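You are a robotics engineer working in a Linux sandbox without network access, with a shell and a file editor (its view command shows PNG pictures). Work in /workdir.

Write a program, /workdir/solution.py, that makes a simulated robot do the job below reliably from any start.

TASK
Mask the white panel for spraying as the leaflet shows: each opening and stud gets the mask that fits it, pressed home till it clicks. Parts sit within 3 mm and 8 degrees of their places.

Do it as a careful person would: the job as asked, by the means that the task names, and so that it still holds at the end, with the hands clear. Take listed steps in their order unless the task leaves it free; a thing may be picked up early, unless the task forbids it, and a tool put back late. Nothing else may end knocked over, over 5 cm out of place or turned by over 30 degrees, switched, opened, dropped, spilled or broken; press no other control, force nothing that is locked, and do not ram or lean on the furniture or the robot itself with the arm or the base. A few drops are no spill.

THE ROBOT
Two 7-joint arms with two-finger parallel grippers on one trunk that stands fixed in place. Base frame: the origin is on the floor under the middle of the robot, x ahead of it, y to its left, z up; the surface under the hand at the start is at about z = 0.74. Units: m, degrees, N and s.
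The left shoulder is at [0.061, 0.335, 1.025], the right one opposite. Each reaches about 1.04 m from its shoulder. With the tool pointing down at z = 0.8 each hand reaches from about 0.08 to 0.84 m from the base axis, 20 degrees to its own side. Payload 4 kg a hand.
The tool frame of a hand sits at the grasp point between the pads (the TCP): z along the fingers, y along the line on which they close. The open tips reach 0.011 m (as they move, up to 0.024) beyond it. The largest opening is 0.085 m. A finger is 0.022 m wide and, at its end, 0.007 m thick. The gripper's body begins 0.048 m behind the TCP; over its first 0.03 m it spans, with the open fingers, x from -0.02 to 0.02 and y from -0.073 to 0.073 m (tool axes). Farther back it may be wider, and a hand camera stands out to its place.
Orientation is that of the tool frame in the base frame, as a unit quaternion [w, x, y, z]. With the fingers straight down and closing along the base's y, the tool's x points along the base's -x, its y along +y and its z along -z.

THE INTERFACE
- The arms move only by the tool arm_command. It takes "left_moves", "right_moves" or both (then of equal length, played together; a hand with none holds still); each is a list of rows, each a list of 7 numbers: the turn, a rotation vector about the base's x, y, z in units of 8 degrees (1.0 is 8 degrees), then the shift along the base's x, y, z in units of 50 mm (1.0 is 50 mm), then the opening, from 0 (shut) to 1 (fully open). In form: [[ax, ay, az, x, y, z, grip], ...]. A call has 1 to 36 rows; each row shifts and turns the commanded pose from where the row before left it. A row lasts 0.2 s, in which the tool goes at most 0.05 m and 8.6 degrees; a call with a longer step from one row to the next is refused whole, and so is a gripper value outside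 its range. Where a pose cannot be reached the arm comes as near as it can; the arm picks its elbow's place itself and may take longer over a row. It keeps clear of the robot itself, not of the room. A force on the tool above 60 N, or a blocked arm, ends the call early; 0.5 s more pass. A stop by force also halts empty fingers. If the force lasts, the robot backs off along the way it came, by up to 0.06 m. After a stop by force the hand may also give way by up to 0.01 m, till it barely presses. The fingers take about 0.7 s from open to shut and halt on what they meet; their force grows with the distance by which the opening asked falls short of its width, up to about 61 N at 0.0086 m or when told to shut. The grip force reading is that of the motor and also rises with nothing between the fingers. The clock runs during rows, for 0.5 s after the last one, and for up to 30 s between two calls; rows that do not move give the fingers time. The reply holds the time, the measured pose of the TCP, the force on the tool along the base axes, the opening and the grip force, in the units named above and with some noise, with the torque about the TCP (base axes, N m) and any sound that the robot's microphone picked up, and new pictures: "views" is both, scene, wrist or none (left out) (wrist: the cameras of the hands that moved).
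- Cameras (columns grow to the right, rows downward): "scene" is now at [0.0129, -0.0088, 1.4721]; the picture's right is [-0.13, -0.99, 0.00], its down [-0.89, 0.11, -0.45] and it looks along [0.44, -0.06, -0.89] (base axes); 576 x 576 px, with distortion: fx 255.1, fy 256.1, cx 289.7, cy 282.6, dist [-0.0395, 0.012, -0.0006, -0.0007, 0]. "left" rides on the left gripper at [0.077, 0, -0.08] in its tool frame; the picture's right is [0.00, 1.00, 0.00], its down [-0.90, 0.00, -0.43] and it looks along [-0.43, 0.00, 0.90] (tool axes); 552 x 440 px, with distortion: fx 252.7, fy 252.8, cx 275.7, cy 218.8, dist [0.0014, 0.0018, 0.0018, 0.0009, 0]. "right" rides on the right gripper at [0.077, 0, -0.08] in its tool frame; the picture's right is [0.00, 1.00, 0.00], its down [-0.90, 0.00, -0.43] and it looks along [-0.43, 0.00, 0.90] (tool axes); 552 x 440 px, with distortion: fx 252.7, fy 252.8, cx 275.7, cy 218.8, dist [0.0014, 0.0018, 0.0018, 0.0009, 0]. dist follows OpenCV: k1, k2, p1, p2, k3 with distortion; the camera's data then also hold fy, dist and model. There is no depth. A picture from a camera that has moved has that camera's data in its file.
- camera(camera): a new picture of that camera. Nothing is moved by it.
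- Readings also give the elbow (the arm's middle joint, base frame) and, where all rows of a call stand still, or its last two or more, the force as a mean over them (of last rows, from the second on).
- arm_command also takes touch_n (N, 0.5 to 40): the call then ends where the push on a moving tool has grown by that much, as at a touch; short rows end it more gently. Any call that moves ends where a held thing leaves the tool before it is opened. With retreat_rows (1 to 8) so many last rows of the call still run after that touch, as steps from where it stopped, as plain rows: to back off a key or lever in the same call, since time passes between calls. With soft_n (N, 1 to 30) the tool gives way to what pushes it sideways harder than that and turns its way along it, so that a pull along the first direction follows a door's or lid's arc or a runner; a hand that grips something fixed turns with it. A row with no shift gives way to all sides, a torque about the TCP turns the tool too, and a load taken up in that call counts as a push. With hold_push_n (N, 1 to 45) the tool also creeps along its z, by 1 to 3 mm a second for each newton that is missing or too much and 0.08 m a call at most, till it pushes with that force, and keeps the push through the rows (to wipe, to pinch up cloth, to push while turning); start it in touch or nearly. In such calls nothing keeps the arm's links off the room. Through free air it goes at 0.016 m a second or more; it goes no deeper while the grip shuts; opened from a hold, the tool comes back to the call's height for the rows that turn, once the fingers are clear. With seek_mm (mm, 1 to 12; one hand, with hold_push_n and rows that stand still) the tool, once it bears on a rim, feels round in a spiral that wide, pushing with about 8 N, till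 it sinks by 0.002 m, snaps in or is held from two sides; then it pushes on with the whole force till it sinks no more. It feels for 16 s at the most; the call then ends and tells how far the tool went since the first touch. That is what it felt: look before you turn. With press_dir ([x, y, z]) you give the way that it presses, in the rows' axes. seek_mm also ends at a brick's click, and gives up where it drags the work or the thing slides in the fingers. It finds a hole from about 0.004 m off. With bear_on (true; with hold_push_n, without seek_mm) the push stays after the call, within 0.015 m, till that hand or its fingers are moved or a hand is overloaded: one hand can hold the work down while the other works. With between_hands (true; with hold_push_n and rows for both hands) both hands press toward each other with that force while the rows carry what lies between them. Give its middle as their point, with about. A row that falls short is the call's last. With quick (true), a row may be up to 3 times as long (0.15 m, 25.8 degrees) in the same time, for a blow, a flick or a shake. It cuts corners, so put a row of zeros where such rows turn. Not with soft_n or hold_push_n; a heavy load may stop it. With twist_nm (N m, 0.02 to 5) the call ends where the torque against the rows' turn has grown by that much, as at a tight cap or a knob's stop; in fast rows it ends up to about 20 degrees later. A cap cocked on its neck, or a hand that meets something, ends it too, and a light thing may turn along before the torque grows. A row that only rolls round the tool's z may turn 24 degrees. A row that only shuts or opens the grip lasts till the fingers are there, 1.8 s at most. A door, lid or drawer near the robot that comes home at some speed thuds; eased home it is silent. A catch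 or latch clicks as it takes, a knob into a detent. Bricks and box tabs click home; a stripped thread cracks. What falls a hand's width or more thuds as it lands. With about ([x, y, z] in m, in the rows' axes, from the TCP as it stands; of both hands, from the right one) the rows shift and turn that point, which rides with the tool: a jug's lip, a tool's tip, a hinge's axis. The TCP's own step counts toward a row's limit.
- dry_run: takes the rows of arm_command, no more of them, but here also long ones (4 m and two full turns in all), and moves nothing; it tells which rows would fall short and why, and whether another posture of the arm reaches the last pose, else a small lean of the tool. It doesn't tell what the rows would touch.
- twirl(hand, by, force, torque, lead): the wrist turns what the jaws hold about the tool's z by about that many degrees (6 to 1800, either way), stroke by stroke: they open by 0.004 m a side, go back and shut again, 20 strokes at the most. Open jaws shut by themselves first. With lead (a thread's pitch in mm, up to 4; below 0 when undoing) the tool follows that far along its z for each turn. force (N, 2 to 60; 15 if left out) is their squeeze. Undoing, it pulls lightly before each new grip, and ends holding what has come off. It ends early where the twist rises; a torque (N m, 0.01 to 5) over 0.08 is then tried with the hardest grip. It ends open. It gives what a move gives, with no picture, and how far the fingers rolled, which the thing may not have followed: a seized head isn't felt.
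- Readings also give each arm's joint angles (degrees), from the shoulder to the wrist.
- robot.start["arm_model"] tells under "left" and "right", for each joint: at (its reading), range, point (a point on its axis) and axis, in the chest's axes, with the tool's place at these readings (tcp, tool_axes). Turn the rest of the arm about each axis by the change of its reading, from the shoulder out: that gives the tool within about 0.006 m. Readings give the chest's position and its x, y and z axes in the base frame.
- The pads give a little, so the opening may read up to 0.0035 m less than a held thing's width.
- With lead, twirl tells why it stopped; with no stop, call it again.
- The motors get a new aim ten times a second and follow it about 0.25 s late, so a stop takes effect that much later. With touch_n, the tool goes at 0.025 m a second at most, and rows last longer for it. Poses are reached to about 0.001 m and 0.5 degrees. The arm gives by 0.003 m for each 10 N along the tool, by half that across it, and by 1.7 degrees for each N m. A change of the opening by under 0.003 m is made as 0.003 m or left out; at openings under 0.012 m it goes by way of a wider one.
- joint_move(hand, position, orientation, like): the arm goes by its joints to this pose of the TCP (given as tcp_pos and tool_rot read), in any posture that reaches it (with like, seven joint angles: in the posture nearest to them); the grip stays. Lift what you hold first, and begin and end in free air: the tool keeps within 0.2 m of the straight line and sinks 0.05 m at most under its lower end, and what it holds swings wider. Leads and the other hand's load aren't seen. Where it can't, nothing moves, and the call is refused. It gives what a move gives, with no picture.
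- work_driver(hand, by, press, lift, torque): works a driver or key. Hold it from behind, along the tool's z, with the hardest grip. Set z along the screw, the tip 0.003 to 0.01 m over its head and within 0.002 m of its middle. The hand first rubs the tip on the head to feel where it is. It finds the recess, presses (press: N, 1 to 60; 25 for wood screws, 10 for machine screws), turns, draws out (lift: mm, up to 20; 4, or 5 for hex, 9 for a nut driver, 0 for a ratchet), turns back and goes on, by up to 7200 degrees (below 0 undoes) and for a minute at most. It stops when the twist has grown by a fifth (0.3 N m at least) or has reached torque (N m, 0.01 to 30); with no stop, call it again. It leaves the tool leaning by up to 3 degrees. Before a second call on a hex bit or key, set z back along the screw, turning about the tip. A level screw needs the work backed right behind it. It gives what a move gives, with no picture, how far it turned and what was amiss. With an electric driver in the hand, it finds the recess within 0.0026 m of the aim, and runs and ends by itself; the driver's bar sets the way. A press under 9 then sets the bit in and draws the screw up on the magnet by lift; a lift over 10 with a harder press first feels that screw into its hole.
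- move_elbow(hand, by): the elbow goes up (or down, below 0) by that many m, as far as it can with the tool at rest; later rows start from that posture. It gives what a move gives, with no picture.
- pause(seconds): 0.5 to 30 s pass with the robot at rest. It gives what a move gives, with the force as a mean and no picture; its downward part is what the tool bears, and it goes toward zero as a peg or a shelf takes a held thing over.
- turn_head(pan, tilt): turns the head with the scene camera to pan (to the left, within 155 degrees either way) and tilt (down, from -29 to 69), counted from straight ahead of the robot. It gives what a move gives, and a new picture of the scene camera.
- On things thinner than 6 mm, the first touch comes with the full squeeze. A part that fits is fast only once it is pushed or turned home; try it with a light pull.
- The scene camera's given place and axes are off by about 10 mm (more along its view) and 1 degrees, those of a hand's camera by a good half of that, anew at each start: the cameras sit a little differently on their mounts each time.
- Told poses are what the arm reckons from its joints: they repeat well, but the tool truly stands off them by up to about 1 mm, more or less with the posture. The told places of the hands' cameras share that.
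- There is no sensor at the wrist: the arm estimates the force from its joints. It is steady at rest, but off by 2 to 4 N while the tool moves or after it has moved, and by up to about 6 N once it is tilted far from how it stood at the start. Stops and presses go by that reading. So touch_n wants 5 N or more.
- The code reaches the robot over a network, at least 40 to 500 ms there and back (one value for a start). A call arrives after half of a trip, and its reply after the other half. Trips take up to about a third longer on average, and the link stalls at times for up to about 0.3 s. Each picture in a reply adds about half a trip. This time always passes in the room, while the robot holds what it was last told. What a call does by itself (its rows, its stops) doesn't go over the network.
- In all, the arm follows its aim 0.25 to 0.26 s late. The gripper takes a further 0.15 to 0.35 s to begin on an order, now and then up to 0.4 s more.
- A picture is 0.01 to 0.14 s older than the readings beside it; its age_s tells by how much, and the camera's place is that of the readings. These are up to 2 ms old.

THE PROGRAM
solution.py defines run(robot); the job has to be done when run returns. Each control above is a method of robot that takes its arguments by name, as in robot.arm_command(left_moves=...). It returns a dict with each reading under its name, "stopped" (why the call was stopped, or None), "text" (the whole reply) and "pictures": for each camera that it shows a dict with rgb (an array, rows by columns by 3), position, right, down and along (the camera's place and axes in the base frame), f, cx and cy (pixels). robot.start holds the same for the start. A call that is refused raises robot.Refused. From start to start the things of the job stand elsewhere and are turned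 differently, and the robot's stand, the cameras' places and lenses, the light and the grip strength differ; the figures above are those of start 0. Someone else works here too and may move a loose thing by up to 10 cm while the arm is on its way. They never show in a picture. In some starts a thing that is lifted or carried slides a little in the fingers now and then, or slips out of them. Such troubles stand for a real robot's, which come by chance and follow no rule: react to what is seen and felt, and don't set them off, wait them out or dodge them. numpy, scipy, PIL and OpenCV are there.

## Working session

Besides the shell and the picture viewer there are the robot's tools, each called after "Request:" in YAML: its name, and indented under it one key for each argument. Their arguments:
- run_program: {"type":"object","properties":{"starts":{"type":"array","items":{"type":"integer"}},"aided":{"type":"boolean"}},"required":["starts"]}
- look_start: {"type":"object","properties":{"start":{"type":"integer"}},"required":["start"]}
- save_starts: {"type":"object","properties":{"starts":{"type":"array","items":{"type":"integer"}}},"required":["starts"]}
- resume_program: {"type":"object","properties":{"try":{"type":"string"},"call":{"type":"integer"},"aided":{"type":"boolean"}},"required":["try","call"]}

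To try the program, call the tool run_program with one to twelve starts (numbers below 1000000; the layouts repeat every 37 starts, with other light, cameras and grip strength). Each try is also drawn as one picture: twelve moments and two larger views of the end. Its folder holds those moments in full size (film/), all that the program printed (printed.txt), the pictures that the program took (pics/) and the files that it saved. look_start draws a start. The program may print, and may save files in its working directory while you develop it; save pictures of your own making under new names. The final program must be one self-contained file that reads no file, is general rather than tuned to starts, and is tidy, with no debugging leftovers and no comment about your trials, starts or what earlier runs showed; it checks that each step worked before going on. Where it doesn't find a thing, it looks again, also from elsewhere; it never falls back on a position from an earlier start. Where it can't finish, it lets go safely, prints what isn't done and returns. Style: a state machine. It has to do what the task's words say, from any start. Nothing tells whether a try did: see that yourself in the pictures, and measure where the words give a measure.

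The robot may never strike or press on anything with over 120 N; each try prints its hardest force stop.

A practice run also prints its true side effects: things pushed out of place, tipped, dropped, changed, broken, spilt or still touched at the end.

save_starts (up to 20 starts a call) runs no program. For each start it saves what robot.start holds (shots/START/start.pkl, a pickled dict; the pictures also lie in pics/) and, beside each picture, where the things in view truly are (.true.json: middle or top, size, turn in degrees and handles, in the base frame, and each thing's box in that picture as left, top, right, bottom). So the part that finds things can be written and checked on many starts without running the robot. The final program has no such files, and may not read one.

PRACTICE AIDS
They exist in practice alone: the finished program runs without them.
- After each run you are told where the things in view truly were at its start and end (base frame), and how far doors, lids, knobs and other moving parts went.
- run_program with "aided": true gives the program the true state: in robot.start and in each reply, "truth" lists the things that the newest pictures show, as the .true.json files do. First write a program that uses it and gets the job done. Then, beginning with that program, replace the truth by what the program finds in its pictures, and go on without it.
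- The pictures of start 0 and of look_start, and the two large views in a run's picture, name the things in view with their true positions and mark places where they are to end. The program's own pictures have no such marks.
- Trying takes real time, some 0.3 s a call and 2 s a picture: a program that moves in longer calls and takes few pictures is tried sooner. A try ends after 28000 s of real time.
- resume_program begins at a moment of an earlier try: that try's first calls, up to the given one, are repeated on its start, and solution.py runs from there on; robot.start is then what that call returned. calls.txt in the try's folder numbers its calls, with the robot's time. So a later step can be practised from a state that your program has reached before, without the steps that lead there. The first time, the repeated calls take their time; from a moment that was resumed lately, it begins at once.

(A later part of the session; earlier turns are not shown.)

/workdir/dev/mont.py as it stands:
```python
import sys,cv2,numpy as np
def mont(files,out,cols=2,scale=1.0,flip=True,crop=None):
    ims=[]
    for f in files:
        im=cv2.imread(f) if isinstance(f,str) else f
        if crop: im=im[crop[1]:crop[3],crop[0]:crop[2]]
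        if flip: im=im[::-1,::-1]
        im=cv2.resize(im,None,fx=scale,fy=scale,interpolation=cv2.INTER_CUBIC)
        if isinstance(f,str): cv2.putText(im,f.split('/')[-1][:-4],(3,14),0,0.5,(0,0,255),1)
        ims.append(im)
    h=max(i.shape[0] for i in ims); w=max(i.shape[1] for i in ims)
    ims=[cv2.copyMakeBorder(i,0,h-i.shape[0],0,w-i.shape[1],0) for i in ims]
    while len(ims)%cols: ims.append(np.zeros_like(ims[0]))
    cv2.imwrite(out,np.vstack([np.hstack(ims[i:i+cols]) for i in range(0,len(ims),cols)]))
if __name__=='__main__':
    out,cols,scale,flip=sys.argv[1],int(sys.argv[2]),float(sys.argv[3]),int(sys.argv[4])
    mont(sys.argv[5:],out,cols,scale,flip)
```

```bash
cd /workdir; cat src/j_job.py
```

```text
# ---------------------------------------------------------------- the job

# Looks at the bench: the target (x, y) and the eye (x, y, z) from the panel's foot, and the hand's yaw.
# They are given for the left hand and mirrored for the right one.
OVERVIEW = ((-0.05, 0.17), (-0.21, 0.17, 0.39), 5)
OVER_PANEL = ((0.024, -0.013), (-0.07, 0.04, 0.21), 45)
ROUND_TRIP = (((-0.1, 0.17), (-0.14, 0.2, 0.31), 10), ((0.14, 0.27), (0, 0.27, 0.36), 20),
              ((0.02, 0.18), (0.03, 0.28, 0.31), 90), ((-0.04, 0.15), (0.03, 0.2, 0.31), 160), OVER_PANEL)
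CLOSER_LOOKS = (((-0.1, 0.38), (-0.15, 0.33, 0.26), 30), ((0.17, 0.37), (0.07, 0.36, 0.28), 60),
                ((0.09, 0.07), (0.08, 0.17, 0.25), 90), ((0.09, 0.03), (0.04, 0.06, 0.25), 30),
                ((-0.13, 0.05), (-0.17, 0.09, 0.22), 20))
PATIENCE = 14


class State(Enum):
    LOCATE = auto()
    SURVEY = auto()
    CHOOSE = auto()
    PICK = auto()
    DISPATCH = auto()
    HAND_OVER = auto()
    SEAT = auto()
    PRESS = auto()
    SET_DOWN = auto()
    RECOVER = auto()
    INSPECT = auto()
    GIVE_UP = auto()
    FINISH = auto()
    DONE = auto()


class Job:
    """The state machine. Each state is a method that returns the next state."""

    def __init__(self, robot):
        self.bench = Bench()
        self.rig = Rig(robot, self.bench)
        self.troubles = (Setback, robot.Refused, np.linalg.LinAlgError)
        self.planner = self.chosen = self.unpressed = None
        self.only_to_move = self.calibrated = False
        self.failures, self.detours, self.tries_in_hand = [], 0, 0

    def run(self):
        state = State.LOCATE
        while state is not State.DONE:
            try:
                state = getattr(self, state.name.lower())()
            except self.troubles as trouble:
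                print('%s: %s' % (state.name.lower().replace('_', ' '), trouble))
                self.detours += 1
                state = {State.GIVE_UP: State.FINISH, State.FINISH: State.DONE}.get(state, State.RECOVER)
            if self.detours > PATIENCE and state not in (State.FINISH, State.DONE):
                state = State.GIVE_UP
        for kind in KINDS:
            if self.bench.free_places(kind):
                print('not done: %d x %s' % (len(self.bench.free_places(kind)), kind.name))

    @property
    def carrier(self):
        return next((hand for hand in self.rig.hands if hand.load is not None), None)

    @property
    def next_kind(self):
        return next((kind for kind in KINDS if self.bench.free_places(kind)), None)

    # -- looking

    def tour(self, stations):
        """Views from the stations by both hands; over the panel they take turns."""
        rig, bench, views = self.rig, self.bench, []
        for (tx, ty), (x, y, z), yaw in stations:
            for lookers in [rig.hands] if y > 0.15 else [[hand] for hand in rig.hands]:
                goals = {hand: hand.park for hand in rig.hands}
                for hand in lookers:
                    hand.grip = FULL_OPENING
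                    eye = bench.point(x, y * hand.side, z) + 0.02 * min(self.detours, 1) * turn(Z, 137 * self.detours) @ X
                    goals[hand] = survey_pose(bench, hand, bench.point(tx, ty * hand.side), eye, yaw)
                rig.travel(goals)
                views += [rig.look(hand) for hand in lookers]
        return views

    def take_stock(self, views):
        for view in views:
            self.bench.register(view)
            view.doubt = 0.8 * MM
        self.bench.set_up(self.bench.panel, self.bench.find_leaflet(views))
        self.bench.find_masks(views)

    def locate(self):
        """Finds the panel, calibrates the cameras on it, and takes stock of the masks."""
        rig, bench = self.rig, self.bench
        x, y = ((0.6, 0.17), (0.7, 0.3), (0.5, 0.3))[self.detours % 3]
        for hand in rig.hands:
            hand.grip = FULL_OPENING
        rig.travel({hand: sighting_pose(np.array([x, y * hand.side, TABLE_Z]), (-0.42, 0, 1), 0.42,
                                        turn(Z, 5 * hand.side) @ -X) for hand in rig.hands})
        views = [rig.look(hand) for hand in rig.hands]
        score, panel = max(map(spot_panel, views), key=lambda found: found[0])
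        if score < 0.55:
            raise Setback('the panel is not in sight')
        bench.set_up(panel)
        views += self.tour(ROUND_TRIP)
        panel, useful = calibrate(views, panel, rig.hands)
        if any(sum(view.hand is hand for view in useful) < 2 for hand in rig.hands):
            raise Setback('too few pictures show the panel')
        balance(useful, panel)
        bench.set_up(panel)
        self.calibrated = True
        self.take_stock(views)
        return State.CHOOSE

    def survey(self):
        """Takes stock anew, with closer looks if the next mask doesn't show."""
        views = self.tour((OVERVIEW,) + ROUND_TRIP)
        self.take_stock(views)
        if not any(mask.kind is self.next_kind for mask in self.bench.loose):
            self.take_stock(views + self.tour(CLOSER_LOOKS))
        return State.CHOOSE

    def measure_load(self, hand, views):
        """Finds how the mask sits between the fingers; returns its pose as the views show it, and the sightings."""
        load, kind = hand.load, hand.load.kind.held
        guess = Mask(kind, hand.pose @ load.pose)
        sightings = self.bench.sightings(views, kind, guess.middle, kind.radius + 12 * MM)
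        pivot = pose(p=Z * (tip_depth(hand.opening) - 6 * MM))
        best = Mask(kind, guess.pose, 0)
        for pitch, slide, doubt in ((0, 0, 2), (0, 0, 8), (0, 6, 8), (20, 0, 8), (-20, 0, 8), (40, 3, 8), (-40, 3, 8)):
            if len(sightings) == len(views) and best.score < (0.9 if (pitch, slide) == (0, 0) else 0.78):
                start = hand.pose @ pivot @ pose(turn(Y, pitch), Z * slide * MM) @ inverse(pivot) @ load.pose
                fit = align(kind, start, sightings, None, spread(hand.pose[:3, :3], (5 * MM, MM, 5 * MM), (1, doubt, 1)))
                best = fit if fit.score > best.score + 0.015 else best
        if best.score < 0.6:
            raise Setback("the %s doesn't show between the fingers" % kind.name)
        load.pose = kind.squared(inverse(hand.pose) @ best.pose, Y)
        return Mask(kind, hand.pose @ load.pose, best.score), sightings

    def in_place(self, views, kind, index):
        """Whether the views show a mask sitting at its place."""
        mask, place = self.bench.seated[kind, index], self.bench.place(kind, index)
        sightings = self.bench.sightings(views, kind, mask.middle, kind.radius + 8 * MM, mask)
        if not sightings:
            return False
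        seen = align(kind, mask.pose, sightings, None, spread(np.eye(3), (MM, MM, 4 * MM), 2))
        return seen.score > 0.5 and norm(seen.pose[:3, 3] - place[:3, 3]) < 2.5 * MM

    # -- getting a mask

    def choose(self):
        """Decides which mask comes next and how to take it up."""
        kind, bench = self.next_kind, self.bench
        if kind is None:
            return State.INSPECT
        masks = [mask for mask in bench.loose if mask.kind is kind]
        if not masks:
            raise Setback('no %s in sight' % kind.name)
        for mask, index in itertools.product(masks, bench.free_places(kind)):
            offset = mask.pose[:3, 3] - bench.place(kind, index)[:3, 3]
            if norm(offset[:2]) < 3 * MM and offset[2] < 9 * MM and angle(mask.axis, Z) < 12 and self.detours % 4 < 3:
                self.unpressed = (mask, index)
                return State.PRESS
        neighbours = [other for other in bench.loose if any(0 < norm(other.middle - mask.middle) < 0.06 for mask in masks)]
        self.planner = Planner(self.rig, kind)
        for candidates, self.only_to_move in ((masks, False), (masks, True), (neighbours, True)):
            self.chosen = self.planner.pick(candidates, self.failures, self.only_to_move)
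            if self.chosen:
                return State.PICK
        raise Setback('no room for the fingers round the %s' % kind.name)

    def pick(self):
        """Checks from close by that the mask lies where it did, takes it and lifts it."""
        rig, bench = self.rig, self.bench
        _, hand, mask, grip, tool, opening = self.chosen
        kind, idle = mask.kind, rig.other(hand)
        self.failures.append(self.chosen)
        hand.grip = opening
        rig.travel({hand: backed(tool, STANDOFF), idle: idle.park})
        view = rig.look(hand)
        bench.register(view)
        view.doubt = 0.2 * MM
        sightings = bench.sightings([view], kind, mask.middle, kind.radius + 12 * MM, mask)
        tilt = 0.1 if mask.flat else 3
        seen = align(kind, mask.pose, sightings, bench.floor, spread(np.eye(3), 4 * MM, (tilt, tilt, 15))) if sightings else None
        if seen is None or seen.score < 0.7:
            raise Setback('the %s is not where it was' % kind.name)
        choices = (seen.pose @ inverse(mask.pose) @ tool, shifted(tool, seen.middle - mask.middle))
        shift, degrees = norm(seen.middle - mask.middle), gap(seen.pose, mask.pose)[1]
        mask.pose = seen.pose
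        mask.hollow += hollowness(mask, sightings) if kind is CAP else 0
        (tightness, opening), tool = min(((self.planner.opening_for(mask, grip, T), T) for T in choices[:1 + (degrees < 4)]),
                                         key=lambda option: option[0][0])
        wrong_end = mask.hollow < 0
        if wrong_end:
            mask.turn_over()
        if wrong_end and not self.only_to_move or shift > 6 * MM or np.isinf(tightness + hand.strain(tool)):
            self.failures.pop()
            self.detours += 1
            return State.CHOOSE
        as_told = view.told @ hand.mount_error @ inverse(view.camera)
        hand.grip = opening
        rig.feel_in(hand, as_told @ tool)
        rig.set_grip(hand, kind.grip)
        if not hand.grips_something() or hand.opening > grip.passage + 3 * MM:
            rig.set_grip(hand, opening)
            raise Setback('the fingers missed the %s' % kind.name)
        bench.loose.remove(mask)
        mask.pose = kind.squared(inverse(hand.pose) @ as_told @ mask.pose, Y)
        hand.load, self.tries_in_hand = mask, 0
        if not rig.glide(hand, shifted(hand.pose, 25 * MM * Z), 8 * MM) or not hand.grips_something():
            raise Setback('the %s slipped as it was lifted' % kind.name)
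        self.failures.pop()
        return State.DISPATCH

    def dispatch(self):
        """Sends the held mask to its place, to the other hand, or to a better spot on the table."""
        hand = self.carrier
        self.tries_in_hand += 1
        if not self.only_to_move and self.tries_in_hand <= 4:
            if self.planner.seating(hand, hand.load.pose):
                return State.SEAT
            if self.planner.meeting(hand, hand.load.pose, hand.opening):
                return State.HAND_OVER
        return State.SET_DOWN

    def hand_over(self):
        """The other hand takes the mask by its handle."""
        rig, giver = self.rig, self.carrier
        taker, mask, kind = rig.other(giver), giver.load, giver.load.kind
        meeting = self.planner.meeting(giver, mask.pose, giver.opening)
        taker.grip = meeting.grip.passage + RELEASE
        rig.travel({giver: meeting.place @ inverse(mask.pose), taker: backed(meeting.place @ meeting.tool, STANDOFF)})
        views = [rig.look(giver), rig.look(taker)]
        views[0].doubt = 0.3 * MM
        seen, sightings = self.measure_load(giver, views)
        mask.hollow += hollowness(seen, sightings) if kind is CAP else 0
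        if mask.hollow < 0:
            mask.turn_over()
            return State.DISPATCH
        views[0].doubt, views[1].doubt = 1.5 * MM, 0.2 * MM
        goal = align(kind.held, seen.pose, sightings, None, spread(np.eye(3), 2 * MM, 0.1), (2, 1, 0.5)).pose @ meeting.tool
        shift, degrees = gap(backed(goal, STANDOFF), taker.pose)
        if (shift > 0.025 or degrees > 15 or np.isinf(taker.strain(goal))
                or not self.planner.fit_together(mask.pose @ meeting.tool, giver.opening, meeting.grip, 1.2 * MM)):
            return State.DISPATCH
        rig.feel_in(taker, goal)
        rig.set_grip(taker, kind.grip)
        if not taker.grips_something() or abs(taker.opening + MM - meeting.grip.width) > 3.5 * MM:
            rig.let_go(taker, -STANDOFF * taker.pose[:3, 2])
            raise Setback('the second hand missed the %s' % kind.name)
        mask.pose = inverse(taker.pose) @ goal @ inverse(meeting.tool)
        mask.pose = kind.squared(mask.pose, Y)
        taker.load, self.tries_in_hand = mask, 0
        rig.let_go(giver, -STANDOFF * giver.pose[:3, 2])
        if not taker.grips_something():
            raise Setback('the %s slipped between the hands' % kind.name)
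        return State.DISPATCH

    def set_down(self):
        """Lays the held mask on a bare spot, from where it can be taken up in a better way."""
        rig, hand = self.rig, self.carrier
        mask, idle = hand.load, rig.other(hand)
        self.detours += 1
        tool = resting_place(self.bench, hand)
        if tool is None:
            raise Setback('no bare spot for the %s' % mask.kind.name)
        rig.travel({hand: shifted(tool, 20 * MM * Z), idle: idle.park})
        rig.glide(hand, tool, 4 * MM, touch_n=6)
        held = hand.pose @ mask.pose
        R = mask.kind.laid_flat(held[:3, :3])
        lying = pose(R, carry(held, mask.kind.middle) - R @ mask.kind.middle)
        rig.let_go(hand, 40 * MM * Z)
        mask.pose, mask.flat = shifted(lying, -Z * resting(mask.kind, lying, self.bench.floor)[0]), True
        self.bench.loose.append(mask)
        return State.CHOOSE

    # -- putting it in

    def seat(self):
        """Lines the mask up over its place by both cameras and presses it home."""
        rig, bench, hand = self.rig, self.bench, self.carrier
        watcher, mask, kind = rig.other(hand), hand.load, hand.load.kind
        _, index, place = self.planner.seating(hand, mask.pose)
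        hover = shifted(place, Z * (HOVER - kind.foot))
        watcher.grip = FULL_OPENING
        tool = hover @ inverse(mask.pose)
        watching = self.planner.watching_pose(hand, tool, hover[:3, 3], self.tries_in_hand - 1)
        if watching is None:
            raise Setback('no place from which to watch')
        rig.travel({hand: tool, watcher: watching})
        views = [rig.look(hand), rig.look(watcher)]
        for view in views:
            view.doubt = (0.3 if bench.register(view, [Mask(kind, hover)]) > 25 else 1.2) * MM
        seen, _ = self.measure_load(hand, views)
        if norm(seen.pose[:3, 3] - hover[:3, 3]) > 6 * MM or angle(seen.axis, Z) > 8:
            return State.DISPATCH
        home = place @ inverse(mask.pose)
        depth = STUD.top if kind is CAP else -kind.foot
        rig.settle(hand, shifted(home, Z * (depth + 18 * MM)))
        rig.settle(hand, shifted(home, Z * (depth + 2.5 * MM)))
        clicked, short = rig.press_down(hand, home, depth - 3 * MM)
        if not hand.grips_something():
            raise Setback('the %s slipped at its place' % kind.name)
        if not clicked and short > depth - 4 * MM:
            rig.glide(hand, shifted(hand.pose, 20 * MM * Z), 8 * MM)
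            raise Setback("the %s didn't go in" % kind.name)
        rig.let_go(hand, 45 * MM * Z)
        mask.pose = place
        if not clicked:
            bench.loose.append(mask)
            return State.CHOOSE
        bench.seated[kind, index] = mask
        view = rig.look(watcher)
        view.local, view.doubt = views[1].local, 0.3 * MM
        if not self.in_place([view], kind, index):
            del bench.seated[kind, index]
            raise Setback("the %s doesn't show at its place" % kind.name)
        self.failures, self.detours = [], 0
        return State.CHOOSE

    def press(self):
        """Presses a mask that stands in its place home with the shut fingers."""
        rig, bench = self.rig, self.bench
        mask, index = self.unpressed
        hand, home = pressing_pose(rig, mask, index)
        idle = rig.other(hand)
        hand.grip = 0
        rig.travel({hand: shifted(home, 30 * MM * Z), idle: idle.park})
        rig.settle(hand, shifted(home, 12 * MM * Z))
        clicked, short = rig.press_down(hand, home, np.inf)
        rig.glide(hand, shifted(hand.pose, 30 * MM * Z))
        if not clicked and abs(short) > 1.5 * MM:
            raise Setback("the %s doesn't go home" % mask.kind.name)
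        bench.loose.remove(mask)
        mask.pose = bench.place(mask.kind, index)
        bench.seated[mask.kind, index] = mask
        return State.CHOOSE

    # -- mishaps and the end

    def recover(self):
        """Gets the hands clear, then goes on with what is still held, or looks again."""
        rig = self.rig
        for hand in [hand for hand in rig.hands if hand.stuck or hand.joints[5] < 0]:
            rig.unwind(hand)
        rig.play({hand: [] for hand in rig.hands})
        for hand in rig.hands:
            if not hand.grips_something():
                hand.load = None
        rig.travel({hand: shifted(hand.pose, Z * max(0, -self.bench.headroom(carry(hand.pose, hand.skin()))))
                    for hand in rig.hands})
        return State.DISPATCH if self.carrier else State.SURVEY if self.calibrated else State.LOCATE

    def inspect(self):
        """Looks the panel over; a mask that isn't at its place is dealt with again."""
        views = self.tour([OVER_PANEL])
        for view in views:
            self.bench.register(view)
            view.doubt = 0.5 * MM
        amiss = [key for key in self.bench.seated if not self.in_place(views, *key)]
        for key in amiss:
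            del self.bench.seated[key]
        if amiss:
            raise Setback('not at its place: ' + ', '.join(kind.name for kind, _ in amiss))
        return State.FINISH

    def give_up(self):
        if self.carrier:
            self.set_down()
        return State.FINISH

    def finish(self):
        if self.carrier:
            self.rig.glide(self.carrier, shifted(self.carrier.pose, -0.2 * Z), 5 * MM, touch_n=6)
            self.rig.let_go(self.carrier, 60 * MM * Z)
        self.rig.travel({hand: hand.park for hand in self.rig.hands})
        return State.DONE


def run(robot):
    Job(robot).run()
```

```bash
cd /workdir; cut -c1-210 runs/014_start2/printed.txt | head -90
```

```text
[0 0s] LOCATE 
    found b0.93 p0.91 p0.91 g0.94 b0.90 b0.92 y0.90 y0.87 y0.86 r0.88 r0.87 r0.87 r0.86 panel [575.1 -99.4]
[19 22s] PICK yellow [-151  -12    7] tilt 90 right cost 1.6 lean 0 pitch 90 w 13 gap 4.0 hollow 0.51
    reg 107 [ 0.9  1.3  1.1  0.2 -0.6 -0.9]
    fit 0.94 d [0.1 0.1 0. ] 0.1deg terr [0.8 0.9 0.2] -0
    hollow 1.57
[26 46s] HAND_OVER right open 10.8 pitch 90
    fit 0.81 d [1.4 3.3 0.9] 0.4deg terr [ 1.2  0.5 -0.6] 0
    fit 0.81 d [1.4 3.4 0.9] 0.4deg terr [ 1.2  0.5 -0.6] 0
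    hollow 1.00
[36 62s] SEAT left open 11.2 pitch 0
    reg 234 [-0.  -0.1  0.2 -1.3  0.8  0. ]
    reg 270 [ 0.2  1.5  0.8  1.5 -0.6 -0. ]
    fit 0.96 d [-0.5 -0.1 -0.4] 1.0deg terr [ 0.7  0.7 -0.9] 1
    press 8:1.4[0.7,-0.4] 9(-0,3) o12.4 | 22:1.1[0.9,-0.4] 22(-4,7) o12.4 | 34:-0.2[0.2,0.1] 34(-10,11) o12.4* | 3:-0.2[0.2,0.1] 4(-0,1) o12.4
    fit 0.89 d [0.  0.1 0.2] 0.1deg terr [ 0.2  0.6 -0.6] 0
[52 90s] PICK yellow [ -13 -185   20] tilt 90 right cost 1.6 lean 0 pitch 90 w 13 gap 4.0 hollow 2.24
    reg 178 [ 0.3 -0.   0.5  0.1 -2.  -1.3]
    fit 0.92 d [ 0.  -0.2 -0. ] 0.1deg terr [ 0.1  0.4 -0.4] -0
    hollow 0.10
pick: the fingers missed the cap
[59 103s] RECOVER 
[61 106s] SURVEY 
    found b0.94 p0.91 p0.90 g0.94 b0.90 b0.91 y0.88 y0.84 r0.89 r0.88 r0.86 r0.86 panel [575.1 -99.4]
[80 128s] PICK yellow [  39 -201   20] tilt 90 right cost 1.6 lean 0 pitch 90 w 13 gap 4.0 hollow 0.62
    reg 158 [ 0.3  0.4  0.3  1.  -2.8 -1.5]
    fit 0.94 d [-0.2 -0.1  0. ] 0.6deg terr [ 0.6  0.4 -0.4] -0
    hollow 0.65
[88 149s] HAND_OVER right open 11.2 pitch 90
    fit 0.81 d [ 0.9  0.3 -0.6] 0.1deg terr [ 0.5  1.1 -1.1] 2
    fit 0.81 d [ 0.9  0.4 -0.6] 0.7deg terr [ 0.5  1.2 -1.1] 1
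    hollow 2.50
    stopped: stopped in row 2 (left hand): the held thing left the tool; the commanded pose is now the measured one
    stopped: stopped in row 1 (left hand): the held thing left the tool; the commanded pose is now the measured one
[98 168s] SEAT left open 11.6 pitch 0
    reg 221 [-0.1  0.1  0.3 -1.3  1.4  0.3]
    reg 267 [ 0.3  1.7  0.7  1.2 -1.2  0.1]
seat: the cap doesn't show between the fingers
[101 174s] RECOVER left open 11.6 pitch 0
[103 177s] SEAT left open 11.6 pitch 0
    reg 219 [ 0.1 -0.2  0.4 -1.3  1.2 -0.5]
    reg 195 [-0.1  2.1  1.1  2.9 -0.4 -1.2]
seat: the cap doesn't show between the fingers
[106 179s] RECOVER left open 11.6 pitch 0
[108 182s] SEAT left open 11.6 pitch 0
    reg 219 [-0.1 -0.1  0.5 -1.3  1.2  0.2]
    reg 195 [ 0.2  2.   0.7  2.  -1.2 -0. ]
seat: the cap doesn't show between the fingers
[111 183s] RECOVER left open 11.6 pitch 0
[113 186s] SEAT left open 11.6 pitch 0
    reg 222 [ 0.1 -0.1  0.2 -1.4  1.4 -0.4]
    reg 270 [-0.1  1.9  0.7  1.3 -0.7  0.5]
seat: the cap doesn't show between the fingers
[116 188s] RECOVER left open 11.6 pitch 0
[118 191s] SET_DOWN left open 11.6 pitch 0
[122 200s] PICK yellow [-160   59    7] tilt 90 right cost 1.6 lean 0 pitch 90 w 13 gap 4.0 hollow 3.77
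    reg 104 [ 0.8  1.7  0.8  0.7  1.9 -1.1]
    fit 0.93 d [-7.3  1.1  0. ] 2.9deg terr [0.7 0.6 0.2] -0
    hollow 0.28
[124 207s] PICK yellow [-167   60    7] tilt 90 right cost 1.6 lean 0 pitch 90 w 13 gap 4.0 hollow 4.06
    reg 48 [ 1.   0.6 -0.4 -2.1  4.4 -5.8]
    fit 0.93 d [ 0.4 -0.6 -0. ] 0.5deg terr [1.1 0.  0.2] -0
    hollow 0.89
[132 220s] HAND_OVER right open 11.2 pitch 90
    fit 0.81 d [1.9 0.5 1.7] 0.3deg terr [ 0.6  0.7 -0.3] 2
    fit 0.81 d [2.  0.5 1.7] 1.0deg terr [ 0.7  0.7 -0.3] 1
    hollow 2.50
[142 239s] SEAT left open 11.6 pitch 10
    reg 278 [-0.   0.2  0.5 -1.2  0.9  0.6]
    reg 300 [ 0.   2.1  0.5  1.5 -1.4  0.6]
    fit 0.95 d [ 0.2  0.7 -0.9] 1.2deg terr [ 0.6  0.3 -0.8] -0
    press 8:1.4[0.6,-0.8] 10(1,1) o12.4 | 22:-1.2[0.3,-0.5] 24(-6,7) o12.4* | 3:-1.2[0.4,-0.4] 5(1,0) o12.4
    fit 0.90 d [0.1 0.1 0.3] 0.1deg terr [ 0.2  0.7 -0.6] 0
[154 262s] PICK yellow [  54 -292    7] tilt 90 right cost 1.1 lean 12 pitch 89 w 24 gap 4.0 MOVE hollow 0.60
    reg 150 [ 0.8  0.3  0.   1.8  2.7 -1.4]
    fit 0.93 d [0.2 0.1 0. ] 1.0deg terr [1.  1.1 0.2] -0
    hollow 0.87
[162 280s] SET_DOWN right open 18.0 pitch 90
[166 293s] PICK yellow [-150   80    7] tilt 90 right cost 1.6 lean 0 pitch 90 w 13 gap 4.0 hollow 1.47
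    reg 118 [ 0.8  1.3  1.  -1.2  2.9 -1.2]
    fit 0.93 d [ 0.1 -2.8  0. ] 5.4deg terr [0.  0.9 0.2] -0
    hollow 1.06
[174 307s] HAND_OVER right open 11.2 pitch 90
    fit 0.83 d [1.1 2.5 0.5] 0.2deg terr [ 1.2  0.6 -0.3] 2
    fit 0.84 d [1.1 2.6 0.5] 1.3deg terr [ 1.2  0.7 -0.4] 1
    hollow 2.50
[184 322s] SEAT left open 12.0 pitch 0
    reg 222 [-0.1  0.1  0.5 -1.2  1.6 -0.3]
    reg 270 [-0.1  2.3  0.9  1.4 -0.4  0.4]
seat: the cap doesn't show between the fingers
```

```bash
cd /workdir; cut -c1-210 runs/014_start13/printed.txt | grep -v "reg \|fit " | head -90; cat dev/lib.py dev/ed.py
```

```text
[0 0s] LOCATE 
    found b0.91 p0.89 p0.90 g0.93 b0.89 b0.90 y0.92 y0.91 y0.89 r0.86 r0.86 r0.88 r0.87 panel [575.3 -50.2]
[19 22s] PICK yellow [ 131 -274    7] tilt 90 right cost 1.6 lean 0 pitch 90 w 13 gap 4.0 hollow 0.40
    hollow 1.00
[27 50s] HAND_OVER right open 12.1 pitch 90
    hollow 0.88
[36 67s] SEAT left open 12.1 pitch 10
    press 8:1.0[0.4,-0.2] 6(-2,2) o12.8 | 22:0.8[0.4,-0.3] 21(-5,7) o12.8 | 34:-4.4[0.3,0.2] 30(-8,10) o12.8* | 3:-4.7[0.4,0.5] 2(2,1) o12.8
[53 97s] PICK yellow [-99 -80   7] tilt 90 right cost 3.4 lean 0 pitch 90 w 13 gap 2.5 hollow 1.89
    hollow 0.86
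[59 109s] HAND_OVER right open 11.5 pitch 90
    hollow -0.91
[69 128s] SEAT left open 11.5 pitch 10
    press 8:1.2[0.4,-0.1] 6(-2,1) o12.4 | 22:1.0[0.7,-0.4] 21(-5,4) o12.4 | 34:-1.3[0.5,-0.1] 33(-10,9) o12.4* | 3:-1.5[0.6,0.1] 3(2,0) o12.4
[86 158s] PICK yellow [ -66 -306    7] tilt 90 right cost 0.8 lean 0 pitch 90 w 24 gap 4.0 MOVE hollow 0.44
    hollow 1.00
[92 170s] SET_DOWN right open 19.3 pitch 90
[96 179s] PICK yellow [-159   30    7] tilt 90 left cost 1.6 lean 0 pitch 90 w 13 gap 4.0 hollow 1.44
    hollow 0.87
[104 193s] HAND_OVER left open 11.2 pitch 90
    hollow 2.50
[115 216s] SEAT right open 11.5 pitch 0
    press 8:1.3[0.7,-0.3] 3(-1,2) o12.4 | 22:-0.1[0.3,-0.0] 22(-6,-4) o12.4* | 3:-0.1[0.3,-0.1] 2(-0,0) o12.4
[132 248s] PICK red [-178  -29    8] tilt 92 right cost 1.4 lean 2 pitch 90 w 14 gap 4.0 
[140 266s] HAND_OVER right open 13.7 pitch 90
[150 284s] SEAT left open 12.1 pitch 0
    press 8:1.1[0.2,-0.2] 8(-2,3) o12.4 | 22:-0.0[-0.2,-0.3] 22(-8,6) o12.4* | 3:0.1[-0.1,-0.3] 2(-2,2) o12.4
[165 308s] PICK red [-163  191    8] tilt 92 left cost 1.4 lean 2 pitch 90 w 14 gap 4.0 
[173 325s] HAND_OVER left open 13.7 pitch 90
[181 339s] SEAT right open 12.1 pitch 0
    text: left hand out of reach, approached as far as the arm can: row 6 (row 6: the arm would meet the other arm; short by 0.035 m and 0.0 degrees)
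    press 8:1.7[-0.4,-0.1] 7(-2,0) o12.4 | 22:0.5[-0.7,0.3] 22(-10,-2) o12.4* | 3:0.6[-0.7,0.2] 1(-4,1) o12.4
[199 379s] PICK red [-98  82   8] tilt 92 left cost 1.0 lean 0 pitch 92 w 14 gap 4.0 MOVE 
[207 398s] SET_DOWN left open 13.7 pitch 92
    stopped: stopped in row 7 (left hand): the force on the tool changed by as much as was asked; the commanded pose now lies on the row's line, as far along as th
[211 405s] PICK red [-160   29    8] tilt 92 right cost 1.4 lean 2 pitch 90 w 14 gap 4.0 
[219 422s] HAND_OVER right open 13.7 pitch 90
[229 440s] SEAT left open 12.1 pitch 10
    press 8:1.5[-0.1,-0.4] 7(-2,1) o12.4 | 22:0.4[-0.9,-0.0] 22(-8,4) o12.4* | 3:0.5[-0.7,0.2] 2(-3,0) o12.4
[245 472s] PICK red [-97 156   8] tilt 92 left cost 1.1 lean 0 pitch 92 w 34 gap 4.0 MOVE 
    text: right hand out of reach, approached as far as the arm can: row 16 (row 16: joint 6, 7 at its end (1 is at the shoulder); short by 0.019 m and 6.0 degrees)
    text: right hand out of reach, approached as far as the arm can: row 1 (row 1: joint 6, 7 at its end (1 is at the shoulder); short by 0.023 m and 8.0 degrees)
    text: right hand out of reach, approached as far as the arm can: row 1 (row 1: joint 6, 7 at its end (1 is at the shoulder); short by 0.023 m and 8.0 degrees)
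    text: right hand out of reach, approached as far as the arm can: row 1 (row 1: joint 6, 7 at its end (1 is at the shoulder); short by 0.023 m and 8.0 degrees)
pick: no clear way for the arms
[250 485s] RECOVER 
[254 499s] SURVEY 
    found b0.92 p0.89 p0.90 g0.94 b0.89 b0.89 r0.86 panel [575.3 -50.2]
[273 522s] PICK red [-97 156   8] tilt 92 left cost 1.2 lean 0 pitch 92 w 34 gap 4.0 MOVE 
[281 548s] SET_DOWN left open 32.4 pitch 92
[285 559s] PICK red [-160   30    8] tilt 92 right cost 1.4 lean 2 pitch 90 w 14 gap 4.0 
[293 575s] HAND_OVER right open 13.7 pitch 90
[303 594s] SEAT left open 11.5 pitch 10
    press 8:1.2[0.3,0.2] 7(-1,1) o12.1 | 22:-0.0[-0.3,0.2] 21(-6,6) o12.1* | 3:0.1[-0.1,0.4] 3(-0,-0) o12.1
[318 620s] INSPECT 
[322 627s] FINISH 
not done: 1 x window mask
not done: 2 x slot mask
not done: 1 x large plug
not done: 2 x medium plug
END calls 323 sim 630 real 692 seated 7
"""offline helpers: executes the src files into this namespace and loads surveys"""
import sys, os, pickle, glob, time, json
sys.path.insert(0, '/workdir/dev')
for f in sorted(glob.glob('/workdir/src/*.py')):
    exec(compile(open(f).read(), f, 'exec'))
from mont import mont
np.set_printoptions(precision=4, suppress=True, linewidth=170)
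START = pickle.load(open('/workdir/shots/0/start.pkl', 'rb'))
def mkview(d, hand):
    T = d['told']
    v = View(dict(rgb=d['rgb'], right=T[:3, 0], down=T[:3, 1], along=T[:3, 2], position=T[:3, 3], f=d['focal'][0], fy=d['focal'][1], cx=d['centre'][0], cy=d['centre'][1], dist=d['dist']), hand, [])
    v.tool = d['tool']; v.grippers = d.get('grippers') or [(d['tool'], hand_boxes(d['opening']))]
    return v
SURV = {int(p.split('start')[1].split('/')[0]): p for p in sorted(glob.glob('/workdir/runs/00[89]_start*/survey.pkl'))}
def load(s, fresh=False):
    d = pickle.load(open(SURV[s], 'rb'))
    hands = {n: Hand(n, START) for n in ('left', 'right')}
    views = [mkview(v, hands[v['hand']]) for v in d['views']]
    c = f'/tmp/cal{s}.pkl'
    for i in range(0, 10): views[i].grippers = views[i].grippers[:1] + views[i ^ 1].grippers[:1]
    if os.path.exists(c) and not fresh:
        panel, hands['left'].mount_error, hands['right'].mount_error = pickle.load(open(c, 'rb'))
    else:
        score, panel = max((spot_panel(v) for v in views[:2]), key=lambda s: s[0])
        panel, used = calibrate(views, panel, list(hands.values()))
        pickle.dump((panel, hands['left'].mount_error, hands['right'].mount_error), open(c, 'wb'))
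    for i in range(0, 10): views[i].grippers = views[i].grippers[:1] + views[i ^ 1].grippers[:1]
    balance([v for i, v in enumerate(views) if i not in (4, 5, 6, 7)], panel)
    src = d['truth'] or [json.load(open(f)) for f in glob.glob(f'/workdir/shots/{s}/pics/*.true.json')]
    for v in views:
        register(v, panel, BENCH_MARKS, 2 * ARM_SLACK, (3, 1.5)); v.doubt = 0.8 * MM
    return views, panel, hands, src
def things(src):
    out = []
    for t in src:
        if t is None: continue
        for o in (t['things'] if isinstance(t, dict) else t):
            if 'centre' in o and not any(q['name'] == o['name'] and norm(np.subtract(q['centre'], o['centre'])) < 0.004 for q in out): out.append(o)
    return out
def load_log(path):
    hands = {n: Hand(n, START) for n in ('left', 'right')}
    views = []
    for t, r in pickle.load(open(path, 'rb')):
        for h, p in r['pictures'].items():
            if h == 'scene': continue
            if h + '_tcp_pos' in r: hands[h].read(r)
            views.append(View(p, hands[h], hands.values())); views[-1].tag = t
    return views, hands
def load4():
    views, hands = load_log('/workdir/runs/004_start2/log.pkl'); x = np.load('/workdir/dev/x4.npy')
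    hands['right'].mount_error, hands['left'].mount_error = nudge(x[:6]), nudge(x[6:12])
    balance(views[:24], flat_pose(*x[12:16]))
    return views, flat_pose(*x[12:16]), hands
def wire(im, v, T, box, s=1, col=(0, 0, 255), off=(0, 0)):
    c = np.array(list(itertools.product(*np.array(box).reshape(2, 3).T)))
    for i in range(8):
        for j in range(i):
            if bin(i ^ j).count('1') == 1:
                P = carry(T, np.linspace(c[i], c[j], 8))
                if ((P - v.eye) @ v.camera[:3, 2]).min() < 0.02: continue
                uv = (v.project(P) - off + 0.5) * s - 0.5
                cv2.polylines(im, [np.round(uv * 8).astype(np.int32)], False, col, 1, cv2.LINE_AA, 3)
def zoom(v, centre, half, s):
    u = np.round(v.project(centre) - half).astype(int)
    im = cv2.warpAffine(v.rgb[..., ::-1].copy(), np.array([[s, 0, (0.5 - u[0]) * s - 0.5], [0, s, (0.5 - u[1]) * s - 0.5]], float), (int(2 * half * s),) * 2, flags=cv2.INTER_CUBIC)
    return im, u

def overlay(m, S, size=280, pad=0.006):
    ims = []
    for s in S:
        half = max(8, int(s.scale * (m.kind.radius + pad))); z = size / half / 2
        im, u = zoom(s.view, m.middle, half, z)
        for p in m.kind.pieces:
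            uv = (s.view.project(carry(m.pose, p)) - u + 0.5) * z - 0.5
            cv2.polylines(im, [cv2.convexHull(np.round(uv * 8).astype(np.int32))], True, (255, 255, 255), 1, cv2.LINE_AA, 3)
        pts, _ = crossings(s.share, grown(s.known, -1))
        for q in ((pts + s.corner - u + 0.5) * z - 0.5): cv2.circle(im, tuple(np.round(q).astype(int)), 1, (255, 255, 0), -1)
        for q in ((np.argwhere(~s.known)[:, ::-1] + s.corner - u + 0.5) * z - 0.5)[::2]: cv2.circle(im, tuple(np.round(q).astype(int)), 0, (0, 0, 255), -1)
        ims.append(im)
    return ims
class FakeRobot:
    start = START
def scene(s):
    views, panel, hands, t = load(s)
    c = f'/tmp/scene{s}.pkl'; b = Bench(); b.set_up(panel)
    if os.path.exists(c):
        lf, ms, cl = pickle.load(open(c, 'rb')); b.set_up(panel, lf); b.clutter = cl
        for k, T, sc, ho in ms: m = Mask(KINDS[k], T, sc); m.hollow = ho; b.loose.append(m)
    else:
        lf = b.find_leaflet(views); b.set_up(panel, lf); b.find_masks(views)
        pickle.dump((lf, [(KINDS.index(m.kind), m.pose, m.score, m.hollow) for m in b.loose], b.clutter), open(c, 'wb'))
    return Rig(FakeRobot, b), views
def records(run):
    out = []
    for r in pickle.load(open(glob.glob(f'/workdir/runs/{run}*/records.pkl')[0], 'rb')):
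        vs = []
        for d in r['views']:
            h = Hand(d['hand'], START); h.mount_error, h.white, h.pose = d['mount'], d['white'], d['tool']
            v = mkview(d, h); v.local, v.doubt = d['local'], d['doubt']; vs.append(v)
        r['views'] = vs; out.append(r)
    return out
def bench_of(r):
    d = r['bench']; b = Bench(); b.set_up(d['panel'], d['leaflet']); b.clutter = d['clutter']
    for k, T, flat in d['loose']: m = Mask(KINDS[k], T); m.flat = flat; b.loose.append(m)
    for k, i, T in d['seated']: b.seated[KINDS[k], i] = Mask(KINDS[k], T)
    return b
def big(v, centre, half_m=0.03, size=560, gamma=0.7):
    half = int(half_m * v.focal[0] / ((centre - v.eye) @ v.camera[:3, 2])); z = size / half / 2
    im, u = zoom(v, centre, half, z)
    return np.clip((im / 255.) ** gamma * 255, 0, 255).astype(np.uint8), u, z
def draw(im, u, z, v, m, col=(255, 255, 255)):
    for p in m.kind.pieces:
        uv = (v.project(carry(m.pose, p)) - u + 0.5) * z - 0.5
        cv2.polylines(im, [cv2.convexHull(np.round(uv * 8).astype(np.int32))], True, col, 1, cv2.LINE_AA, 3)
def sub(f, a, b):
    f = '/workdir/src/' + [x for x in __import__('os').listdir('/workdir/src') if x.startswith(f)][0] if len(f) == 1 else f
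    s = open(f).read(); assert s.count(a) == 1, (f, s.count(a), a); open(f, 'w').write(s.replace(a, b))
def between(f, a, b, new):
    """replaces from the start of a up to the start of b (or to the end)"""
    f = '/workdir/src/' + [x for x in __import__('os').listdir('/workdir/src') if x.startswith(f)][0] if len(f) == 1 else f
    s = open(f).read(); assert s.count(a) == 1, (f, s.count(a), a); i = s.index(a); j = s.index(b, i + 1) if b else len(s)
    open(f, 'w').write(s[:i] + new + s[j:])
```

```bash
cd /workdir; for r in runs/011* runs/012* runs/013*; do echo == $r; grep -n "press\|didn't\|slipped\|missed\|left the" $r/printed.txt | cut -c1-230 | head -14; done
```

```text
== runs/011_start2
== runs/012_start11
== runs/012_start12
== runs/012_start13
== runs/012_start17
== runs/012_start7
== runs/012_start9
== runs/013_start2
```

```bash
cd /workdir; for r in runs/010* runs/011* runs/012_start13 runs/013*; do echo == $r; wc -l $r/printed.txt;  tail -n 28 $r/printed.txt | cut -c1-200; done | grep -v "reg \|fit " | head -110; cat dev/e2.py | head -60
```

```text
== runs/010_start2
1274 runs/010_start2/printed.txt
    text: stops so far: 1
    hollow 0.00
[581 994s] SET_DOWN right open 8.4 pitch 45
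    text: left joints allow a turn about the tool's z of: [110.0, -310.0]
    text: right joints allow a turn about the tool's z of: [350.0, -60.0]
    text: stops so far: 1
    text: left joints allow a turn about the tool's z of: [110.0, -310.0]
    text: right joints allow a turn about the tool's z of: [350.0, -50.0]
    text: stops so far: 1
    stopped: stopped in row 7 (right hand): the force on the tool changed by as much as was asked; the commanded pose now lies on the row's line, as far along as t
    text: right joints allow a turn about the tool's z of: [350.0, -50.0]
    text: stops so far: 1
    text: right joints allow a turn about the tool's z of: [350.0, -60.0]
    text: stops so far: 1
[586 1008s] GIVE_UP 
[586 1008s] FINISH 
    text: left joints allow a turn about the tool's z of: [110.0, -310.0]
    text: right joints allow a turn about the tool's z of: [320.0, -110.0]
    text: stops so far: 1
not done: 3 x cap
not done: 4 x small plug
END calls 587 sim 1012 real 929 seated 6
== runs/011_start2
27 runs/011_start2/printed.txt
[0 0s] LOCATE 
    found b0.93 p0.91 p0.90 g0.93 b0.90 b0.92 y0.90 y0.89 y0.87 r0.88 r0.88 r0.87 r0.86 panel [575.  -99.4]
[19 22s] PICK yellow [ -13 -185   20] tilt 90 right cost 1.6 lean 0 pitch 90 w 13 gap 4.0 hollow 0.06
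    hollow -0.14
[21 33s] PICK yellow [ -13 -185   20] tilt 90 right cost 1.6 lean 0 pitch 90 w 13 gap 4.0 hollow 0.07
    hollow -0.28
[23 40s] PICK yellow [-151  -12    7] tilt 90 right cost 1.6 lean 0 pitch 90 w 13 gap 4.0 hollow 0.01
    hollow 0.54
ask 12 open 12.4 force 3.1
ask 11 open 11.6 force 3.7
ask 10 open 10.8 force 7.5
ask 9 open 10.8 force 7.5
ask 7 open 9.6 force 29.3
ask 0 open 8.8 force 59.7
empty ask 12 open 12.4 force 0.0
empty ask 11 open 11.2 force 0.0
empty ask 10 open 10.4 force 0.0
empty ask 9 open 8.8 force 0.1
empty ask 7 open 7.6 force 0.1
empty ask 0 open 0.0 force 48.3
END calls 73 sim 103 real 81 seated 0
== runs/012_start13
9 runs/012_start13/printed.txt
[0 0s] LOCATE 
    found b0.92 p0.90 p0.90 g0.93 b0.89 b0.90 y0.91 y0.90 y0.89 r0.86 r0.85 r0.88 r0.87 panel [575.3 -50.2]
not done: 1 x window mask
not done: 2 x slot mask
not done: 1 x large plug
not done: 2 x medium plug
not done: 3 x cap
not done: 4 x small plug
END calls 39 sim 67 real 66 seated 0
== runs/013_start2
46 runs/013_start2/printed.txt
    hollow 0.86
[51 109s] HAND_OVER right open 11.6 pitch 90
END calls 54 sim 116 real 124 seated 1
Traceback (most recent call last):
  File "solution.py", line 2146, in run
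    try: Job(dev_wrap(robot)).run()
         ~~~~~~~~~~~~~~~~~~~~~~~~^^
  File "solution.py", line 1702, in run
    state = getattr(self, state.name.lower())()
  File "solution.py", line 2135, in g
    try: r = f(self)
             ~^^^^^^
  File "solution.py", line 1888, in hand_over
    seen, sightings = self.measure_load(giver, views)
                      ~~~~~~~~~~~~~~~~~^^^^^^^^^^^^^^
  File "solution.py", line 1785, in measure_load
  File "solution.py", line 2099, in align
  File "solution.py", line 2061, in terr
    c = [o for o in Dev.truth if NAME.get(o['name']) == KINDS.index(m.kind)]
                                                        ~~~~~~~~~~~^^^^^^^^
ValueError: tuple.index(x): x not in tuple

# experiment: looks at cap ends
def choose(self):
    rig, bench = self.rig, self.bench; out = []
    for cap in [m for m in bench.loose if m.kind is CAP]:
        if abs(cap.axis[2]) > 0.5: continue
        for sign in (-1, 1):
            for el, dist in ((62, 0.164), (42, 0.15)):
                end = cap.middle + sign * 0.012 * cap.axis; d = sign * cap.axis * np.cos(np.radians(el)) + Z * np.sin(np.radians(el))
                opts = []
                for hand in rig.hands:
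                    for roll in range(-180, 180, 30):
                        T = sighting_pose(end, d, dist, turn(d, roll) @ -Z, 0)
                        opts.append((hand.strain(T) + abs(roll) / 90 + max(0, -hand.side * end[1]) * 8, hand, T))
                best = first_good(opts, lambda o: bench.headroom(carry(o[2], o[1].skin())) > -0.008)
                if not best: continue
                _, hand, T = best
                try: rig.travel({hand: T, rig.other(hand): rig.other(hand).park})
                except Setback as e: print(e); continue
                v = rig.look(hand); bench.register(v)
                out.append(dict(view=dump_view(v), cap=cap.pose, sign=sign, el=el, hollow=cap.hollow, truth=Dev.truth))
    pickle.dump(dict(bench=dump_bench(bench), looks=out), open('caps.pkl', 'wb'))
    return State.DONE
Job.choose = choose
```

```bash
cd /workdir; grep -v "text:\|reg \|fit " runs/010_start2/printed.txt | awk '/PICK yellow/{f=1} f' | cut -c1-220 | head -70
```

```text
[379 643s] PICK yellow [-151  -12    7] tilt 90 right cost 1.6 lean 0 pitch 90 w 13 gap 4.0 hollow 0.07
    hollow -0.25
[381 651s] PICK yellow [ -13 -185   20] tilt 90 right cost 1.6 lean 0 pitch 90 w 13 gap 4.0 hollow 0.31
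    hollow -0.26
[389 667s] HAND_OVER right open 8.8 pitch 90
    hollow 1.63
hand over: the second hand missed the cap
[399 688s] RECOVER right open 8.8 pitch 91
[401 690s] HAND_OVER right open 8.8 pitch 91
    hollow 0.00
[411 705s] SEAT left open 9.2 pitch 10
[414 713s] SEAT left open 9.2 pitch 2
    press 13.9:3(-1,1) 13.9:6(-2,1) 13.8:8(-1,2) 13.7:12(-0,0) 13.6:3(-1,-0) lat [ 1.4 -0.1] 0.5deg open 8.8
seat: the cap didn't go in
[429 731s] RECOVER left open 8.8 pitch 3
[431 733s] SEAT left open 8.8 pitch 3
    press 14.2:5(-1,0) 14.2:7(-1,-1) 14.2:11(-2,0) 14.1:4(0,-1) lat [ 0.5 -0.7] 0.1deg open 8.8
seat: the cap didn't go in
[445 750s] RECOVER left open 8.8 pitch 2
[447 752s] SEAT left open 8.8 pitch 2
    press 13.3:3(0,0) 13.3:6(-2,2) 13.3:10(-2,3) 13.3:12(-1,2) 13.3:3(1,1) lat [ 0.3 -0.5] 0.2deg open 8.8
seat: the cap didn't go in
[462 769s] RECOVER left open 8.8 pitch 6
[464 772s] SET_DOWN left open 8.8 pitch 6
[468 783s] PICK yellow [-120   40    7] tilt 90 right cost 1.6 lean 0 pitch 90 w 13 gap 4.0 hollow 1.68
    hollow 0.73
[470 790s] PICK yellow [-151  -11    7] tilt 90 right cost 1.6 lean 0 pitch 90 w 13 gap 4.0 hollow 0.19
    hollow 0.22
[477 802s] HAND_OVER right open 8.8 pitch 90
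    hollow -1.43
[480 809s] SET_DOWN right open 8.8 pitch 98
    stopped: stopped in row 8 (right hand): the force on the tool changed by as much as was asked; the commanded pose now lies on the row's line, as far along as t
[484 822s] PICK yellow [-150   90    7] tilt 90 right cost 1.6 lean 0 pitch 90 w 13 gap 4.0 hollow 1.02
    hollow -0.41
[492 835s] HAND_OVER right open 8.4 pitch 90
    hollow 0.00
[496 846s] HAND_OVER right open 8.0 pitch 150
    hollow 0.56
[499 848s] HAND_OVER right open 8.0 pitch 108
    hollow 0.00
hand over: the second hand missed the cap
[509 867s] RECOVER right open 8.0 pitch 114
[511 869s] HAND_OVER right open 8.0 pitch 114
    hollow 0.00
hand over: the second hand missed the cap
[521 882s] RECOVER right open 8.0 pitch 112
[523 885s] SET_DOWN right open 8.0 pitch 112
[528 899s] PICK yellow [-151   91    7] tilt 90 right cost 1.6 lean 0 pitch 90 w 13 gap 4.0 hollow 1.18
    hollow -0.26
[536 911s] HAND_OVER right open 8.4 pitch 90
    hollow 0.00
hand over: the second hand missed the cap
[547 934s] RECOVER right open 8.4 pitch 95
[549 937s] HAND_OVER right open 8.4 pitch 95
    hollow 1.88
[552 942s] HAND_OVER right open 8.4 pitch 88
    hollow 1.35
hand over: the second hand missed the cap
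[561 959s] RECOVER right open 8.4 pitch 89
[563 962s] HAND_OVER right open 8.4 pitch 89
    hollow 1.76
[566 967s] SET_DOWN right open 8.4 pitch 87
[570 977s] PICK yellow [-150   90    7] tilt 90 right cost 1.6 lean 0 pitch 90 w 13 gap 4.0 hollow 5.90
    hollow 0.33
[578 990s] HAND_OVER right open 8.0 pitch 90
    hollow 0.00
[581 994s] SET_DOWN right open 8.4 pitch 45
    stopped: stopped in row 7 (right hand): the force on the tool changed by as much as was asked; the commanded pose now lies on the row's line, as far along as t
[586 1008s] GIVE_UP 
[586 1008s] FINISH 
```

```bash
cd /workdir; sed -n 52,62p runs/014_start2/calls.txt | cut -c1-260; ls runs/014_start2 runs/014_start2/pics | head -30; grep -n "missed\|left the\|slipped" runs/014_start2/printed.txt | cut -c1-200; sed -n 90,140p runs/014_start2/printed.txt | grep -v "reg \|fit " | cut -c1-200
```

```text
52 90.1 s camera
53 94.5 s arm_command
54 94.6 s camera
55 96.3 s arm_command
56 97.5 s arm_command
57 100.0 s arm_command
58 101.5 s arm_command
59 102.9 s arm_command
60 104.0 s arm_command
61 105.6 s arm_command
62 108.4 s arm_command
runs/014_start2:
calls.txt
film
film.png
fits0.png
fits1.png
fits2.png
pics
printed.txt
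records.pkl
solution.py

runs/014_start2/pics:
000_left.json
000_left.png
000_right.json
000_right.png
000_scene.json
000_scene.png
002_left.json
002_left.png
003_right.json
003_right.png
005_left.json
005_left.png
006_right.json
006_right.png
009_left.json
009_left.png
010_right.json
21:pick: the fingers missed the cap
33:    stopped: stopped in row 2 (left hand): the held thing left the tool; the commanded pose is now the measured one
34:    stopped: stopped in row 1 (left hand): the held thing left the tool; the commanded pose is now the measured one
120:    stopped: stopped in row 2 (left hand): the held thing left the tool; the commanded pose is now the measured one
122:hand over: the cap slipped between the hands
130:pick: the fingers missed the cap
seat: the cap doesn't show between the fingers
[187 328s] RECOVER left open 11.6 pitch 0
[189 331s] SEAT left open 11.6 pitch 0
seat: the cap doesn't show between the fingers
[192 333s] RECOVER left open 11.6 pitch 0
[194 336s] SEAT left open 11.6 pitch 0
seat: the cap doesn't show between the fingers
[197 337s] RECOVER left open 11.6 pitch 0
[199 340s] SEAT left open 11.6 pitch 0
seat: the cap doesn't show between the fingers
[202 342s] RECOVER left open 11.6 pitch 0
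[204 345s] SET_DOWN left open 11.6 pitch 0
[208 354s] PICK yellow [-159   60    7] tilt 90 right cost 1.6 lean 0 pitch 90 w 13 gap 4.0 hollow 5.03
    hollow 0.97
[210 360s] PICK yellow [-167   59    7] tilt 90 right cost 1.6 lean 0 pitch 90 w 13 gap 4.0 hollow 6.00
    hollow 0.27
[218 373s] HAND_OVER right open 11.2 pitch 90
    hollow 2.50
    stopped: stopped in row 2 (left hand): the held thing left the tool; the commanded pose is now the measured one
     heard: thud
hand over: the cap slipped between the hands
[228 393s] RECOVER left open 10.0 pitch 10
[230 395s] SURVEY 
    found b0.94 p0.90 p0.91 g0.94 b0.90 b0.91 y0.91 r0.88 r0.87 r0.87 r0.87 panel [575.1 -99.4]
[249 423s] PICK yellow [-96 -57   7] tilt 90 right cost 0.6 lean 0 pitch 90 w 13 gap 4.0 MOVE hollow 1.41
    hollow 1.91
pick: the fingers missed the cap
[257 447s] RECOVER 
[259 450s] SURVEY 
    found b0.94 p0.90 p0.90 g0.94 b0.90 b0.91 y0.92 r0.89 r0.88 r0.86 r0.88 panel [575.1 -99.4]
[278 476s] PICK yellow [-97 -57   7] tilt 90 right cost 0.4 lean 0 pitch 90 w 12 gap 4.0 MOVE hollow 1.42
    hollow 2.08
[286 498s] SET_DOWN right open 11.2 pitch 90
[290 506s] PICK yellow [-150   80    7] tilt 90 right cost 1.6 lean 0 pitch 90 w 13 gap 4.0 hollow 3.50
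```

```bash
cd /workdir; cat > solution.py <<'EOF'
def run(robot):
    def g(mm, n=2):
        r = robot.arm_command(right_moves=[[0]*6+[mm/85]]*n)
        print('ask %.1f open %.1f force %.1f t %.1f %s' % (mm, r['right_opening']*1000, r['right_grasp_force'], r['time'], r['stopped'] or ''))
    print(robot.start['right_opening'], robot.start['right_grasp_force'])
    g(9.9); g(9.9); g(9.9)
    for light in (9.9, 9.9, 9.5, 9.5, 9.0, 9.0, 10.5, 8.5):
        g(5.0); g(light); g(light)
    for i in range(3):
        g(21); g(9.9)
    for i in range(3):
        g(21); g(9.0)
    for i in range(2):
        g(21); g(8.0)
EOF
```

```text
(no output)
```

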